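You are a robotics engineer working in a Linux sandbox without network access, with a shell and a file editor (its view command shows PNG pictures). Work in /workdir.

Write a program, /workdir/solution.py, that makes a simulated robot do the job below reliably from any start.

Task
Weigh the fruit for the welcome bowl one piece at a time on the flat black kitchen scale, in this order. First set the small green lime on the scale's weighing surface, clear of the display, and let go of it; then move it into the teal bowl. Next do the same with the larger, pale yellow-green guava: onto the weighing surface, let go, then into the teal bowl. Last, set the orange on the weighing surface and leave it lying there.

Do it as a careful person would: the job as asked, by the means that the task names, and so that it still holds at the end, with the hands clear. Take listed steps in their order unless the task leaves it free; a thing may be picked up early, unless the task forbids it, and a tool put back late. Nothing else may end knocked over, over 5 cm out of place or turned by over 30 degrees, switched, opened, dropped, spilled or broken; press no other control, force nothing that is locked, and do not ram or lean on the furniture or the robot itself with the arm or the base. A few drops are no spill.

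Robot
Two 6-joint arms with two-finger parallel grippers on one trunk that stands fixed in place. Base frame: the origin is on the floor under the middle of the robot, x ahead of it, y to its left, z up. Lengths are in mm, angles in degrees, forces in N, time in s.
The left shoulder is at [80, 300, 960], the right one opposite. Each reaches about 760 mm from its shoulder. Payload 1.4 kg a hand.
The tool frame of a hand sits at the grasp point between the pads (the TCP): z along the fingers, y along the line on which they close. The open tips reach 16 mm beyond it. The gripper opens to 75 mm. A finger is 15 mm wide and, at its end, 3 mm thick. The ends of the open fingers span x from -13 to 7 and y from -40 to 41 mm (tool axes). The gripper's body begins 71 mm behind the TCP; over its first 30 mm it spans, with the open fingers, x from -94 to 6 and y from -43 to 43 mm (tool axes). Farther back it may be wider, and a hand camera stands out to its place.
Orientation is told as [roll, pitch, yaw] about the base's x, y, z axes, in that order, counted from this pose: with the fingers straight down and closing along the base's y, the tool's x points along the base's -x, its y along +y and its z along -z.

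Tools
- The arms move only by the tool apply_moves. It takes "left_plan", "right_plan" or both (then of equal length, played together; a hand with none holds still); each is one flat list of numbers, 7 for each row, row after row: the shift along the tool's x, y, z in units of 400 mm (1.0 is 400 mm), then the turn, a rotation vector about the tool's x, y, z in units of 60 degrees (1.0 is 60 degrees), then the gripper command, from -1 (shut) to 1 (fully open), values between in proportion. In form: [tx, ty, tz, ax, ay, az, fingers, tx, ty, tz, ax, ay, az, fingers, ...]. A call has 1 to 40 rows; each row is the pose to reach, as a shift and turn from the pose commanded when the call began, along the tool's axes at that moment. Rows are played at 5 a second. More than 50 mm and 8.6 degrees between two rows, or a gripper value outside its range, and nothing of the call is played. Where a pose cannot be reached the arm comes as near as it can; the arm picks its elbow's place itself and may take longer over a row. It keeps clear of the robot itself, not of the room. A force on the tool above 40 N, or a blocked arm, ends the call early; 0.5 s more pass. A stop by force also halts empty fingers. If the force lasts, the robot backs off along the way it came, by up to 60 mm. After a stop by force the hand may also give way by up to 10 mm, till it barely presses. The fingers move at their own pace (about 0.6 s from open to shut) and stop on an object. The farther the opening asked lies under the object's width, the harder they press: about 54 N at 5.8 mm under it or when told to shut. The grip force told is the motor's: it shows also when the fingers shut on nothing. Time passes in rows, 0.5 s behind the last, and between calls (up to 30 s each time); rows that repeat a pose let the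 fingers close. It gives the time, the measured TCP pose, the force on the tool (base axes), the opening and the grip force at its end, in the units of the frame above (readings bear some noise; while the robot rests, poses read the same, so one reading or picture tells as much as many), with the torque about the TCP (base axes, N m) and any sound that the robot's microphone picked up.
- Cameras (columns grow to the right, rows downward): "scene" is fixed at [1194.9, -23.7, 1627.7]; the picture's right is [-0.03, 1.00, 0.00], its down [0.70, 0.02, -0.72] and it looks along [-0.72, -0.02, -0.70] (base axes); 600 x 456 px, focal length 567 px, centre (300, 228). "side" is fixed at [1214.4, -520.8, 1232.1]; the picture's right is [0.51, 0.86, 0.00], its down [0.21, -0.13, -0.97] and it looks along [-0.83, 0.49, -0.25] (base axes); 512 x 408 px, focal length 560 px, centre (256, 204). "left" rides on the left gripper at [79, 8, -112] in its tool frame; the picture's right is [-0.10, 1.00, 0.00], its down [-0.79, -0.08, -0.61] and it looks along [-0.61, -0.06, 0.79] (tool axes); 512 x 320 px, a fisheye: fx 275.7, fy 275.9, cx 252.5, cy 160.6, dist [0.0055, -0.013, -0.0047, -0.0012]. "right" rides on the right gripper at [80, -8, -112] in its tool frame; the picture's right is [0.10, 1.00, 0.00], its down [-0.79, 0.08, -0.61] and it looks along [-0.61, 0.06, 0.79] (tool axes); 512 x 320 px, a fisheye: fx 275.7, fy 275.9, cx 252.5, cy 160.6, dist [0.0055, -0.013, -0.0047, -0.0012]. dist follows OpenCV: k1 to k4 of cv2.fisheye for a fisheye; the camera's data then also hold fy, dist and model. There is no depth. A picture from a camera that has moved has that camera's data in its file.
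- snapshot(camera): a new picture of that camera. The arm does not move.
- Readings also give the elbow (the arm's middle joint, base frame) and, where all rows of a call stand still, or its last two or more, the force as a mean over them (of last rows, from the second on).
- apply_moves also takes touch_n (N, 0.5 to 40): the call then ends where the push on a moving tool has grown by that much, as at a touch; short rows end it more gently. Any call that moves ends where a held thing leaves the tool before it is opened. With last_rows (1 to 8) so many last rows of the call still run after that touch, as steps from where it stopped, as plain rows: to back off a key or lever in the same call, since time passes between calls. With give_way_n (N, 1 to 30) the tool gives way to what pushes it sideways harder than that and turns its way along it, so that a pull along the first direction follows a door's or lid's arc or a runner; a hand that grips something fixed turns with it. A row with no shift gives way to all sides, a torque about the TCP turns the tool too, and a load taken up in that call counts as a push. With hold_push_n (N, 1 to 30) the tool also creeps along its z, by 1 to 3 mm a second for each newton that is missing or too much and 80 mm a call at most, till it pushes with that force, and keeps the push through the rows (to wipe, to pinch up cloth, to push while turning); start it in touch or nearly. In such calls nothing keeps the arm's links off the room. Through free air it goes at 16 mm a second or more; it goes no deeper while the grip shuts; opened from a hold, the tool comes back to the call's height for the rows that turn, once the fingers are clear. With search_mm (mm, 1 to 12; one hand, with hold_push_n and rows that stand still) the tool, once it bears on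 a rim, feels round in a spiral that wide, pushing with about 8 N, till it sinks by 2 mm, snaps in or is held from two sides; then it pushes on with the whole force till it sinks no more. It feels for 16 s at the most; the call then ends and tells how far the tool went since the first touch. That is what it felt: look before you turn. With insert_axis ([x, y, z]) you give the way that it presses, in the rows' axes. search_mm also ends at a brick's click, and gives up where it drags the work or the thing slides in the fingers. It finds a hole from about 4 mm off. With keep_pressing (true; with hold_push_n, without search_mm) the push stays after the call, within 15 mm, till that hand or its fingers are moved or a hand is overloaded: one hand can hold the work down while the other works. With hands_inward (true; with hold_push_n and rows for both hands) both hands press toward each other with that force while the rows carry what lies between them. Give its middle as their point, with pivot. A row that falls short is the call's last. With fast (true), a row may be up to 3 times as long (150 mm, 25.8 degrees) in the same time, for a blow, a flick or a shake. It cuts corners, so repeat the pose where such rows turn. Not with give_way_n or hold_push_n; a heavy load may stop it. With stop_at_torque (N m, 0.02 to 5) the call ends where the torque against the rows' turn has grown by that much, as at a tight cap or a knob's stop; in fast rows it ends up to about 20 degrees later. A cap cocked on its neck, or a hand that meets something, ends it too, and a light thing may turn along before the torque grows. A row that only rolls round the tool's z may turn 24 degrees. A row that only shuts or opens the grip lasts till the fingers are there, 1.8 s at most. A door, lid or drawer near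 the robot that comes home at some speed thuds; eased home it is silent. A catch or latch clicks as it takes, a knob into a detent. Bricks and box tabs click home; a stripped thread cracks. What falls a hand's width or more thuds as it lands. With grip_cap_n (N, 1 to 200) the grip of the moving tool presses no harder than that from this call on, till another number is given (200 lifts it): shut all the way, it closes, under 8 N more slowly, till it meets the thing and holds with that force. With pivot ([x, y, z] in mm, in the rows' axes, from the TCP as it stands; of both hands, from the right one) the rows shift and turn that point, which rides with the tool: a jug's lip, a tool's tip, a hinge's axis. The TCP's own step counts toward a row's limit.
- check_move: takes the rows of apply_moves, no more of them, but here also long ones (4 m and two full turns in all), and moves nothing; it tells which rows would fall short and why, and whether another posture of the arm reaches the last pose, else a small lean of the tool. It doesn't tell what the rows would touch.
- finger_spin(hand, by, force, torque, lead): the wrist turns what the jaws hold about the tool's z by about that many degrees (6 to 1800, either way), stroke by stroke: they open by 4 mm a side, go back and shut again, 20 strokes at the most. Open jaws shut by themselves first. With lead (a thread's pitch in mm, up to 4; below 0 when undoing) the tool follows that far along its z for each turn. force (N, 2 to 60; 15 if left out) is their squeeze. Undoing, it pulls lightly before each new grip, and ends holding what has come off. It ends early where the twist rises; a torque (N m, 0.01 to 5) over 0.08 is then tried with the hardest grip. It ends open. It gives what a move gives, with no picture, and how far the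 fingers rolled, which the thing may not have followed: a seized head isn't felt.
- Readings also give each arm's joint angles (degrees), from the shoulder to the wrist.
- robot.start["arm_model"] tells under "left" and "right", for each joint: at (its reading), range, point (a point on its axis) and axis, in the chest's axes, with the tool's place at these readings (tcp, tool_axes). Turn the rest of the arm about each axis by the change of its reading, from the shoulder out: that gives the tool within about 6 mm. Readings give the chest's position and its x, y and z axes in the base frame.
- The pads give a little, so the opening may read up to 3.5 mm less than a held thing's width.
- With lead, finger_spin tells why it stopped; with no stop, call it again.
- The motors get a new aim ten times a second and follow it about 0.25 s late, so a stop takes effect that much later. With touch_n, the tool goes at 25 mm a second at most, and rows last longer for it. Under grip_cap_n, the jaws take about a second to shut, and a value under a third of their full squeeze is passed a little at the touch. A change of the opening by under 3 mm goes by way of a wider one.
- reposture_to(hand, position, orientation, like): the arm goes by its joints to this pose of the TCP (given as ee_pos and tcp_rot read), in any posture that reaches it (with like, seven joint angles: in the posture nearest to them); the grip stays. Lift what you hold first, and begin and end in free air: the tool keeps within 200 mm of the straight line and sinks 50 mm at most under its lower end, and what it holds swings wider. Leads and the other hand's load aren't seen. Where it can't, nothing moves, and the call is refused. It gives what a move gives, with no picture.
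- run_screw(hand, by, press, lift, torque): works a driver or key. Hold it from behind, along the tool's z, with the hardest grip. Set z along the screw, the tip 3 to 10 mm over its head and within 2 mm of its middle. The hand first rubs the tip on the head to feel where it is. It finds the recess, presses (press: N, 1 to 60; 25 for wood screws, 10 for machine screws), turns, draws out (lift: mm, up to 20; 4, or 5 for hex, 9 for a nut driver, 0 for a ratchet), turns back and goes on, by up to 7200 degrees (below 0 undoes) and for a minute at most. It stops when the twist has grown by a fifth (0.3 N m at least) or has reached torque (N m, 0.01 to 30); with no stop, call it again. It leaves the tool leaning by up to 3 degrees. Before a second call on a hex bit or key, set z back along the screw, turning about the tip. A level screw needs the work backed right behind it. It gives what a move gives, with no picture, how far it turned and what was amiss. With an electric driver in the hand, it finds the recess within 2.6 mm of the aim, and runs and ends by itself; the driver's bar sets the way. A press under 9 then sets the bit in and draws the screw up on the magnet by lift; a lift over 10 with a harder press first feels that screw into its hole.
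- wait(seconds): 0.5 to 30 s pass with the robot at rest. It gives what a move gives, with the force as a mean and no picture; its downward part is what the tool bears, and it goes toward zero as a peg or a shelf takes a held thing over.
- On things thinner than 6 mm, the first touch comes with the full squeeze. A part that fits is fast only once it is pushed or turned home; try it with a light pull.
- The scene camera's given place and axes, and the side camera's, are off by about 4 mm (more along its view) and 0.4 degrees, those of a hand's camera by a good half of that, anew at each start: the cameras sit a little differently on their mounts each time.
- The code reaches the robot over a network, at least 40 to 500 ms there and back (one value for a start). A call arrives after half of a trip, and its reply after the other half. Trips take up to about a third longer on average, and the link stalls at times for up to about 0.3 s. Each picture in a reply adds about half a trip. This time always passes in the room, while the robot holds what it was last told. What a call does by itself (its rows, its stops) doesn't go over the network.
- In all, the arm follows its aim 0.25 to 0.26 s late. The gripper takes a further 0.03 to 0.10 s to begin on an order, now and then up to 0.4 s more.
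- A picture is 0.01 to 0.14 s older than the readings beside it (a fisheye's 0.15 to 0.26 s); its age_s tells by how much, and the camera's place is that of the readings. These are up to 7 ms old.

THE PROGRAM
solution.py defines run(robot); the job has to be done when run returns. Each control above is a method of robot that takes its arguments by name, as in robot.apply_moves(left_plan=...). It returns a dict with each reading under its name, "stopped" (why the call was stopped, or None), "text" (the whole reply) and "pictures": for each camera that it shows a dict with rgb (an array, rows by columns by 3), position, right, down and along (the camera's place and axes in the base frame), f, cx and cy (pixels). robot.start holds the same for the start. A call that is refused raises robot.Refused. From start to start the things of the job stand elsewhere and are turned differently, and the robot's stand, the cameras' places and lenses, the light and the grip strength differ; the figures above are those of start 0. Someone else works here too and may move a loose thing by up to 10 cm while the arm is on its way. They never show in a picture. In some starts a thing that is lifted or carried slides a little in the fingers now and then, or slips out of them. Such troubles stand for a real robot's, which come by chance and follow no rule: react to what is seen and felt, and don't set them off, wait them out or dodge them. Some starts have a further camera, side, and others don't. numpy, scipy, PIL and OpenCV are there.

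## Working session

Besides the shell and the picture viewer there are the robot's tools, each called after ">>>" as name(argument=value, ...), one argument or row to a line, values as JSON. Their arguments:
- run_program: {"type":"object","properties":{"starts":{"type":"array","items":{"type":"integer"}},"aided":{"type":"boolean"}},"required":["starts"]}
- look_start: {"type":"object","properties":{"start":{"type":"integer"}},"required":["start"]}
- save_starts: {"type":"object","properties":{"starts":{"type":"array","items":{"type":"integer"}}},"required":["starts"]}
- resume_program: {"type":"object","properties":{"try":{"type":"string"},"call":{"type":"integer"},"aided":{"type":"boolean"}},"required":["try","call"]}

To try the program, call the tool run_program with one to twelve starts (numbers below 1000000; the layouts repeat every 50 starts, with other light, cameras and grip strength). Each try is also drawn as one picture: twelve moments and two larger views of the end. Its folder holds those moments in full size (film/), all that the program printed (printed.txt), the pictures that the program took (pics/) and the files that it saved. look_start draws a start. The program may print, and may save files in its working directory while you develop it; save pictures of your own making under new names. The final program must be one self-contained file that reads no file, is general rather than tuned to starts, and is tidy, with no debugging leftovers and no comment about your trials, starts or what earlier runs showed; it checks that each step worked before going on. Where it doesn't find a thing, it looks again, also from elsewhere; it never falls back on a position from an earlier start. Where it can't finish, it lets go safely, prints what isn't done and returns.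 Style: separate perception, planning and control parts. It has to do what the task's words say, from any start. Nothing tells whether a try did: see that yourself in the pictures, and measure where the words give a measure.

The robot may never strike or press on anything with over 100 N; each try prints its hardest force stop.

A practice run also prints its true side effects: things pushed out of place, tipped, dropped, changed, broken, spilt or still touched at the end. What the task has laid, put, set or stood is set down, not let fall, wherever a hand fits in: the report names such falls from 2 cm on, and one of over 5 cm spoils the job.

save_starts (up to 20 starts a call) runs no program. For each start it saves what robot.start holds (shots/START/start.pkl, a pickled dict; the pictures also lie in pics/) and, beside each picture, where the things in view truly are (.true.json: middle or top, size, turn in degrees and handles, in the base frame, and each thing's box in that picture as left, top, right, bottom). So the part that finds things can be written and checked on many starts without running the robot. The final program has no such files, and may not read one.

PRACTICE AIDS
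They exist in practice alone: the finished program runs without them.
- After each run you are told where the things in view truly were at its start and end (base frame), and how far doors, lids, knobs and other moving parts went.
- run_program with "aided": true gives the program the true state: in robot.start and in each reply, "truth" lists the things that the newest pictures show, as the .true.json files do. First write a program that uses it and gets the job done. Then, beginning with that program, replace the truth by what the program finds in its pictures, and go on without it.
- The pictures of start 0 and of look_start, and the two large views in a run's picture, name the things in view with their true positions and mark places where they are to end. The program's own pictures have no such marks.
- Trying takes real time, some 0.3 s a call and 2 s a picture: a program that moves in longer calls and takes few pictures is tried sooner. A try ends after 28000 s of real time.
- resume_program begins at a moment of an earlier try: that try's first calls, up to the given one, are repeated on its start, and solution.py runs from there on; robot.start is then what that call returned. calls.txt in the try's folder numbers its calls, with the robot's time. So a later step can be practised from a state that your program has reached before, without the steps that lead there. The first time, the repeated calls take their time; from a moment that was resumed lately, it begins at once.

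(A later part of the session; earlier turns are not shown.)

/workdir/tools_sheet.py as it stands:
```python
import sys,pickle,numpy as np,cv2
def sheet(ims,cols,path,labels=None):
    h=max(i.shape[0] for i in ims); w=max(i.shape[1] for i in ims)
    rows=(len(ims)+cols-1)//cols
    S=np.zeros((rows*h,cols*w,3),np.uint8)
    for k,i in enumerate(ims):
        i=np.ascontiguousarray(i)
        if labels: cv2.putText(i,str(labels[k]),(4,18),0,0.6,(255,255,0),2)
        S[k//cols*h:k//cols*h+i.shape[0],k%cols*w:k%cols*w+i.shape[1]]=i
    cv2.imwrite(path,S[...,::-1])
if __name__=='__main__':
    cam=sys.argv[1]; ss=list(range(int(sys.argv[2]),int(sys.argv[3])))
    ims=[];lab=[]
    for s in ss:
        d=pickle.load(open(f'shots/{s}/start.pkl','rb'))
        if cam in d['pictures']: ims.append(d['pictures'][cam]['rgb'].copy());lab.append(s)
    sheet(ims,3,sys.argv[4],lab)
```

```bash
cd /workdir && cat > lg.sh <<'E'
#!/bin/bash
# lg.sh run t0 t1
awk -v a=$2 -v b=$3 '$1>=a && $1<=b' runs/$1*/log.txt | sed 's/  */ /g' | cut -c1-175
E
chmod +x lg.sh; ./lg.sh 010_start5 100 200; echo; ./lg.sh 010_start2 105 166
```

```text
 101.8 #51 moved 37 miss [-0.2 -0.3 -2.1] lag [ 0.1 -1.3 1.9 -0.3 -0.2 -0.3]
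 101.8 #51 reached, miss [ 1.9 -0.2 1. ] F [-6.7, -2.7, -0.4] w 41.0
 103.4 #52 moved 16 miss [-0.6 -1.5 0.9] lag [-0. -0.9 1.4 -0.4 -0.3 0.2]
 103.4 #52 reached, miss [-0.1 -1.2 -1.4] F [-4.7, -1.6, -1.7] w 41.0
 105.6 #53 open 52.8
 108.2 #54 moved 71 miss [-2.1 -0.1 -1.3] lag [ 0.1 1.1 -0.4 -0.5 -0.3 0.1]
 108.2 #54 reached, miss [ 2.3 0.7 -0.9] F [6.5, 3.0, 0.9] w 52.8
 110.0 find lime
 110.0 #56 look scene scale*[-1,3] bowl*[-1,3] bottle*[-2,2] lime*[-2,4,0] guava*[-2,3,0] orange[-1,3,0]
 110.0 rests on bowl [762. 25.5 901.6]
 110.0 ==== TRANSFER guava scale
 110.0 find guava scale
 110.0 #57 look scene scale*[-1,3] bowl*[-1,3] bottle*[-1,2] lime*[-2,5,0] guava*[-2,3,0] orange[-1,3,0]
 110.0 == pick guava scale
 110.0 stance right at [ 704.2 -357.4 904.3] tilt48 yaw0 roll0 bend33 off[-3. 0. 0.] way[-0.7 0.1 0.7] c3
 115.7 #58 moved 294 miss [1.7 0.6 3.1] lag [ 0.1 -0.4 -0.2 -0.1 0. -0.1]
 115.7 #59 look right scale[-1,2] bowl[-2,3] bottle[-2,2] lime[-2,4,0] guava*[-2,2,0] orange[-2,3,0]
 118.0 #60 open 74.9
 120.4 #61 moved 57 miss [ 1.3 -0.6 -2.8] lag [ 0.1 -1. 1.1 -0.2 0.2 -0.4]
 120.4 #61 reached, miss [ 1.1 -0.5 2.9] F [-7.0, 1.0, -1.1] w 74.9
 120.4 #62 look right scale[-1,2] bowl[-2,3] bottle[-2,2] lime[-2,4,0] guava*[-2,2,0] orange[-1,2,0]
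 123.5 #63 moved 48 miss [-2.2 -0.5 -3.2] lag [ 0. -1.1 1.1 -0.6 -0. -0.3]
 123.5 #63 reached, miss [ 3.8 -0.7 0.5] F [-9.0, 0.4, -1.8] w 74.9
 123.5 #64 look right scale[0,2] bowl[-1,3] bottle[-1,2] lime[-2,5,0] guava*[-1,2,0] orange[-1,3,0]
 125.7 #65 moved 4 miss [-1.3 0.9 -2.4] lag [-0. -1.2 0.9 -0.8 0.3 -0.2]
 127.1 #66 moved 3 miss [ 3.6 -0.7 8. ] lag [-0. -1.1 0.9 -0.8 0.1 0.1]
 128.5 #67 moved 9 miss [ 2.2 -0.9 0.1] lag [ 0. 0.8 1.1 -0.3 -0. 0.1]
 128.5 #67 reached, miss [-1.6 -0.7 1.6] F [-0.6, 0.1, -2.4] w 74.9
 131.0 #68 shut 52.2 16.0
 132.9 #69 moved 28 miss [0.2 0.8 2.8] lag [-0.1 1. 1.3 -0.4 -0. 0.1]
 132.9 == put scale [-4. -0. 2.3]
 132.9 stance right at [530.6 -85.6 921.7] tilt40 yaw0 roll0 bend75 off[-4. -0. 2.3] way[-0.2 -0.1 1. ] c1
 138.2 #70 moved 321 miss [1.6 1.7 2.2] lag [-0.2 -0.6 0.5 1. -0. 0.1]
 138.2 #71 look scene scale*[0,2] bowl*[-1,3] bottle*[-1,2] lime*[-2,5,0] orange*[-1,3,0]
 138.2 in hand [-4. -0. 2.3] -> [-6.6 0. 0.4]
 138.2 #72 look right scale*[-1,2] bowl[-1,3] bottle[-2,2] lime[-2,5,0] orange[-1,2,0]
 142.0 #73 moved 44 miss [-1. -2.2 0.2] lag [-0.1 -0.1 -0.6 1.9 0.1 0. ]
 142.0 #73 reached, miss [ 1.3 -1.6 -1.3] F [1.0, 0.3, 0.3] w 50.1
 142.0 in hand [-6.6 0. 0.4] -> [-10.9 0. -2.8]
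 142.0 #74 look right scale*[-1,2] bowl[-2,3] bottle[-2,2] lime[-2,5,0] orange[-1,2,0]
 145.2 #75 moved 21 miss [-5.3 -3.6 -9.9] lag [ 0.2 -1. -0.4 0.2 0.3 -0.1]
 146.7 #76 moved 12 miss [-5.9 -2.8 -9.6] lag [ 0.2 -1.4 0.4 -1.1 0.2 0.3]
 146.7 #76 reached, miss [11.2 -0.1 3.2] F [-5.3, -2.4, 0.6] w 49.3
 148.5 #77 open 74.5
 150.9 #78 moved 62 miss [2.8 0.2 0.5] lag [ 0.2 0.8 0.5 -0.5 0. 0.2]
 150.9 #78 reached, miss [-2.3 -1. 1.3] F [0.6, 0.4, -1.5] w 74.5
 152.6 #80 look right scale*[-1,2] bowl*[-2,2] bottle[-2,2] lime[-3,4,0] guava*[1,3,-1] orange[-2,2,0]
 155.7 #82 look right scale*[-1,2] bowl*[-2,2] bottle[-2,1] lime[-3,4,0] guava*[0,2,-1] orange[-2,2,0]
 155.7 rests on scale [535.3 -82.8 920.7]
 155.7 ==== TRANSFER guava bowl
 155.7 find guava bowl
 155.7 #83 look scene scale*[-1,2] bowl*[-2,2] bottle*[-2,1] lime*[-3,5,1] guava*[-2,1,-1] orange*[-2,2,0]
 155.7 == pick guava bowl
 155.7 stance right at [533.3 -83.9 921.2] tilt25 yaw0 roll0 bend44 off[-3. 0. 0.] way[-0.4 -0.2 0.9] c0
 161.5 #84 moved 36 miss [-2.3 -0.8 9.3] lag [ 0.2 -0.6 0.7 -0.7 0.1 -0.1]
 161.5 #85 look right scale*[-2,1] bowl*[-3,2] bottle[-2,1] lime*[-3,3,0] guava*[3,4,-1] orange*[-2,2,0]
 164.2 #86 open 74.5
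 166.4 #87 moved 49 miss [-2.5 -0.5 -0. ] lag [ 0.2 -0.4 -0.4 0.4 -0.1 0. ]
 166.4 #87 reached, miss [ 2.2 0.6 -1. ] F [-0.2, -0.6, 1.8] w 74.5
 166.4 #88 look right scale*[-1,2] bowl*[-2,2] bottle[-2,1] lime*[-3,3,0] guava*[4,4,-1] orange[-2,2,0]
 169.8 #89 moved 43 miss [-1.1 0.3 -1.7] lag [ 0.2 -0.4 0.3 0.5 0.2 0.3]
 169.8 #89 reached, miss [1.5 0.7 1.1] F [-7.2, -3.3, -1.7] w 74.5
 169.8 #90 look right scale*[-1,2] bowl[-2,2] bottle[-2,1] lime[-3,3,0] guava*[8,3,-1] orange[-2,2,0]
 169.8 #90 reached, miss [-2.1 -2.2 2. ] F [-7.2, -3.3, -1.7] w 74.5
 174.1 #91 shut 48.4 15.5
 175.8 #92 moved 29 miss [2.8 1.8 5.8] lag [ 0.2 1.1 0.3 -0.4 0. 0.2]
 175.8 == put bowl [-1.3 -0. 1.6]
 175.8 stance right at [683.7 -41.8 940.7] tilt57 yaw-1 roll-1 bend30 off[-1.3 -0. 1.6] way[-0.5 -0.2 0.8] c42
 179.2 #93 moved 138 miss [3.5 1.5 2.5] lag [ 0.3 -0.1 -0. 2.4 0.4 0.2]
 179.2 #94 look scene scale*[-1,2] bowl*[-3,2] bottle*[-2,1] lime*[-3,3,0] orange[-2,2,0]
 179.2 in hand [-1.3 -0. 1.6] -> [-1.3 -0. 1.6]
 179.2 #95 look right scale[-1,2] bowl*[-2,2] bottle[-2,1] lime[-3,3,0] orange[-2,2,0]
 183.3 #96 moved 41 miss [ -6.2 -1.6 -11. ] lag [ 0.3 -0.3 -0.3 0.6 0.2 -0.1]
 184.9 #97 moved 13 miss [-6.4 -3.6 -9.6] lag [-0. -0.5 -0.2 -3.1 -0.2 -0.1]
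 184.9 #97 reached, miss [12. -0.8 -0.9] F [-7.7, -2.8, -2.3] w 48.4
 186.4 #98 moved 21 miss [ -2.2 -1.5 -18.1] lag [ 0. -1.9 -0.1 -3.4 -0.3 0. ]
 188.5 #99 moved 18 miss [ -5.4 -3. -10.6] lag [ 0.1 -2.1 -0.5 -4.3 -0.2 -0. ]
 188.5 #99 reached, miss [12.3 -0.6 0.6] F [-3.3, -0.6, 2.7] w 47.8
 189.9 #100 open 68.7
 192.6 #101 moved 75 miss [5. 3.8 4.9] lag [ 0.2 0.9 0.3 -0.9 0.6 0.1]
 192.6 #101 reached, miss [-7.4 1.5 2.4] F [5.6, 2.0, 0.3] w 68.8
 194.4 find guava
 194.4 #103 look scene scale*[-1,2] bowl*[-2,2] bottle*[-2,1] lime*[-4,1,-1] guava*[-3,1,-2] orange[-2,2,0]
 194.4 rests on bowl [733.9 -10.1 908.3]
 194.4 ==== TRANSFER orange scale
 194.4 find orange scale
 194.4 #104 look scene scale*[-1,2] bowl*[-3,2] bottle*[-2,1] lime*[-4,2,0] guava*[-3,0,-2] orange[-2,2,0]
 194.4 #105 look side scale*[-1,2] bowl*[-3,2] bottle*[-2,1] lime*[-4,0,0] guava*[-3,0,-2] orange*[-2,2,0]
 194.4 == pick orange scale
 194.4 stance right at [ 511.7 -267.2 909.5] tilt25 yaw0 roll0 bend74 off[-3. 0. 0.] way[-0.4 -0. 0.9] c0

 111.7 #62 moved 431 miss [ 9.3 0.2 -9.8] lag [-0.1 -0.4 -0.5 0.3 -0.2 0.4]
 115.9 #63 moved 384 miss [-0.7 2.3 0.4] lag [-0.2 -0.3 -0.5 0.9 0.4 0.3]
 115.9 #64 look right scale[2,-2] bowl*[3,-5] bottle[3,-5] lime*[2,-3,2] guava*[3,-5,0] orange*[2,-4,0]
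 119.2 #65 open 74.9
 121.4 #66 moved 54 miss [2.8 2.3 1.4] lag [-0.1 -0.8 0.5 0.8 -0.1 0.1]
 122.6 #67 moved 4 miss [-0.7 0.3 0. ] lag [-0.2 -0.8 0.5 0.5 -0.3 -0.5]
 122.6 #67 reached, miss [ 0.1 0.6 -0.4] F [-7.5, -1.5, 0.4] w 74.9
 122.6 #68 look right scale[1,-2] bowl[3,-6] bottle*[2,-5] lime[1,-5,2] guava*[1,-6,0] orange*[0,-5,1]
 125.5 #69 moved 43 miss [-0.6 2.8 -0.3] lag [-0.3 -1.2 1.4 -1.3 -0.5 -0.3]
 125.5 #69 reached, miss [-1. 2.7 0.4] F [-10.2, -1.7, -1.3] w 74.9
 125.5 #70 look right scale[0,-3] bowl[1,-6] bottle[1,-5] lime[1,-6,2] guava*[0,-6,0] orange[-1,-5,1]
 127.5 #71 moved 4 miss [4.5 1.5 8.1] lag [-0.3 0.8 -0.6 0.2 -0.7 0.1]
 128.7 #72 moved 9 miss [0.9 0.8 6.3] lag [-0.3 1.2 -0.3 0.6 -0.4 -0.5]
 130.0 #73 moved 6 miss [ -4.3 -1.6 -16.4] lag [-0.2 1. -0.6 0.6 0.3 -0.3]
 130.0 #73 reached, miss [15. 5.4 5.9] F [-2.2, -0.6, -2.5] w 74.9
 132.6 #74 shut 42.4 17.6
 132.6 SETBACK the fingers missed the guava
 132.6 == recover right
 133.9 #75 open 74.7
 135.9 #76 moved 50 miss [-2.5 0.3 -0.5] lag [-0.1 1. -0.2 -0.6 -0.1 -0.1]
 135.9 find guava scale
 135.9 #77 look scene scale*[0,-3] bowl*[1,-6] bottle[1,-5] lime*[1,-5,2] guava*[0,-6,0] orange*[-1,-6,1]
 135.9 == pick guava scale
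 135.9 stance right at [ 743.3 -217. 903.7] tilt57 yaw-12 roll-8 bend27 off[-1. 0. 7.] way[-0.8 -0.3 0.5] c29
 139.0 #78 moved 78 miss [-1.6 -1.9 -5.3] lag [ 0.1 0.8 -0.7 0.2 0.2 -0.1]
 139.0 #79 look right scale[-1,-3] bowl*[1,-7] bottle[0,-6] lime[0,-6,2] guava*[9,-15,0] orange*[-2,-7,0]
 139.0 stance right at [ 751.7 -225.7 903.8] tilt57 yaw1 roll-19 bend26 off[-1. 0. 7.] way[-0.6 -0.1 0.8] c29
 143.2 #80 moved 32 miss [ 2.3 -2.4 16.1] lag [-0.2 -0.6 0.2 -0.2 -0.5 0.2]
 143.2 #81 look right scale[-1,-3] bowl[1,-7] bottle[0,-6] lime[0,-6,2] guava*[-1,-8,0] orange*[-1,-6,0]
 143.2 stance right at [ 741.8 -219.2 903.7] tilt57 yaw-12 roll-8 bend29 off[-1. 0. 7.] way[-0.8 -0.3 0.5] c27
 146.8 #82 moved 31 miss [1.6 0.4 0.5] lag [ 0.3 0.8 -0.3 0.3 0.6 -0.3]
 146.8 #83 look right scale[-1,-4] bowl*[0,-7] bottle[0,-6] lime[0,-6,2] guava*[21,-11,0] orange*[-2,-7,0]
 146.8 SETBACK the guava doesn't stay in place
 146.8 == recover right
 150.0 #84 open 74.7
 152.1 #85 moved 52 miss [-3.2 -0.7 -0.3] lag [ 0.3 0.9 -0.2 -0.8 0.5 -0.1]
 152.1 find guava scale
 152.1 #86 look scene scale*[-1,-4] bowl*[0,-7] bottle[0,-6] lime*[0,-6,2] guava*[-2,-7,0] orange*[-2,-7,0]
 152.1 == pick guava scale
 152.1 stance right at [ 741.3 -217.6 903.7] tilt57 yaw-12 roll-8 bend29 off[-1. 0. 7.] way[-0.8 -0.3 0.5] c29
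 154.9 #87 moved 52 miss [ 1.4 -0.3 1.4] lag [-0.2 -0.7 0.4 0.8 0.4 -0.2]
 154.9 #88 look right scale[-1,-4] bowl[0,-7] bottle[0,-6] lime[0,-6,2] guava*[-1,-7,0] orange*[-2,-7,0]
 157.3 #89 open 74.7
 159.3 #90 moved 53 miss [ 0.6 3.4 -1.3] lag [-0.3 -0.6 0.1 -0.2 -0.7 -0.4]
 160.7 #91 moved 4 miss [-1.4 0.3 -1.8] lag [-0.2 -0.6 -0.4 0.5 -0.3 -0.4]
 160.7 #91 reached, miss [ 2.2 0.7 -0. ] F [-3.7, -0.6, 0.7] w 74.7
 160.7 #92 look right scale[-1,-4] bowl[0,-7] bottle[0,-6] lime[0,-6,2] guava*[-1,-7,0] orange*[-2,-7,0]
 163.4 #93 moved 43 miss [ 0.3 2.6 -0.7] lag [-0.3 -0.9 0.8 -0.9 -0.5 -0.4]
 163.4 #93 reached, miss [-0.1 2.4 1.3] F [-9.5, -1.5, -0.3] w 74.7
 163.4 #94 look right scale[-1,-4] bowl[0,-7] bottle[0,-6] lime[0,-6,2] guava[-1,-7,0] orange[-2,-7,0]
 163.4 SETBACK the guava isn't before the hand
 163.4 == recover right
 165.0 #95 open 74.7
```

```bash
cd /workdir && grep -B1 SETBACK runs/010_start0/log.txt runs/010_start6/log.txt | cut -c1-200; cat > vs.py <<'E'
import sys,cv2,glob
from tools_sheet import sheet
ims=[]
for a in sys.argv[1:]:
    if not a.isdigit() or '_' in a: d=glob.glob(f'runs/{a}')[0];continue
    ims.append(cv2.imread(f'{d}/v{int(a):03d}.jpg')[...,::-1])
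sheet(ims,3 if len(ims)>4 else 2,'view/a.png')
E
python vs.py 010_start2 70 79 83 94 010_start5 72 74 010_start0 $(grep -B1 SETBACK runs/010_start0/log.txt | grep -o '#[0-9]*' | tr -d '#') 010_start6 $(grep -B1 SETBACK runs/010_start6/log.txt | grep -o '#[0-9]*' | tr -d '#')
```

```text
runs/010_start0/log.txt-  81.4   #43 look left scale*[1,-1] bowl*[1,-1] bottle[1,0] lime[1,0,1] guava[2,-1,0] orange*[2,-1,1]
runs/010_start0/log.txt:  81.4 SETBACK the lime isn't before the hand
--
runs/010_start6/log.txt- 199.3   #111 look right scale[4,0] bowl[5,0] bottle[2,0] lime[4,0,0] guava[1,0,-1] orange[6,1,0]
runs/010_start6/log.txt: 199.3 SETBACK the orange isn't before the hand
--
runs/010_start6/log.txt- 215.5   #123 look right scale[4,0] bowl[5,0] bottle[3,0] lime[4,0,0] guava[2,0,-1] orange[6,1,0]
runs/010_start6/log.txt: 215.5 SETBACK the orange isn't before the hand
```

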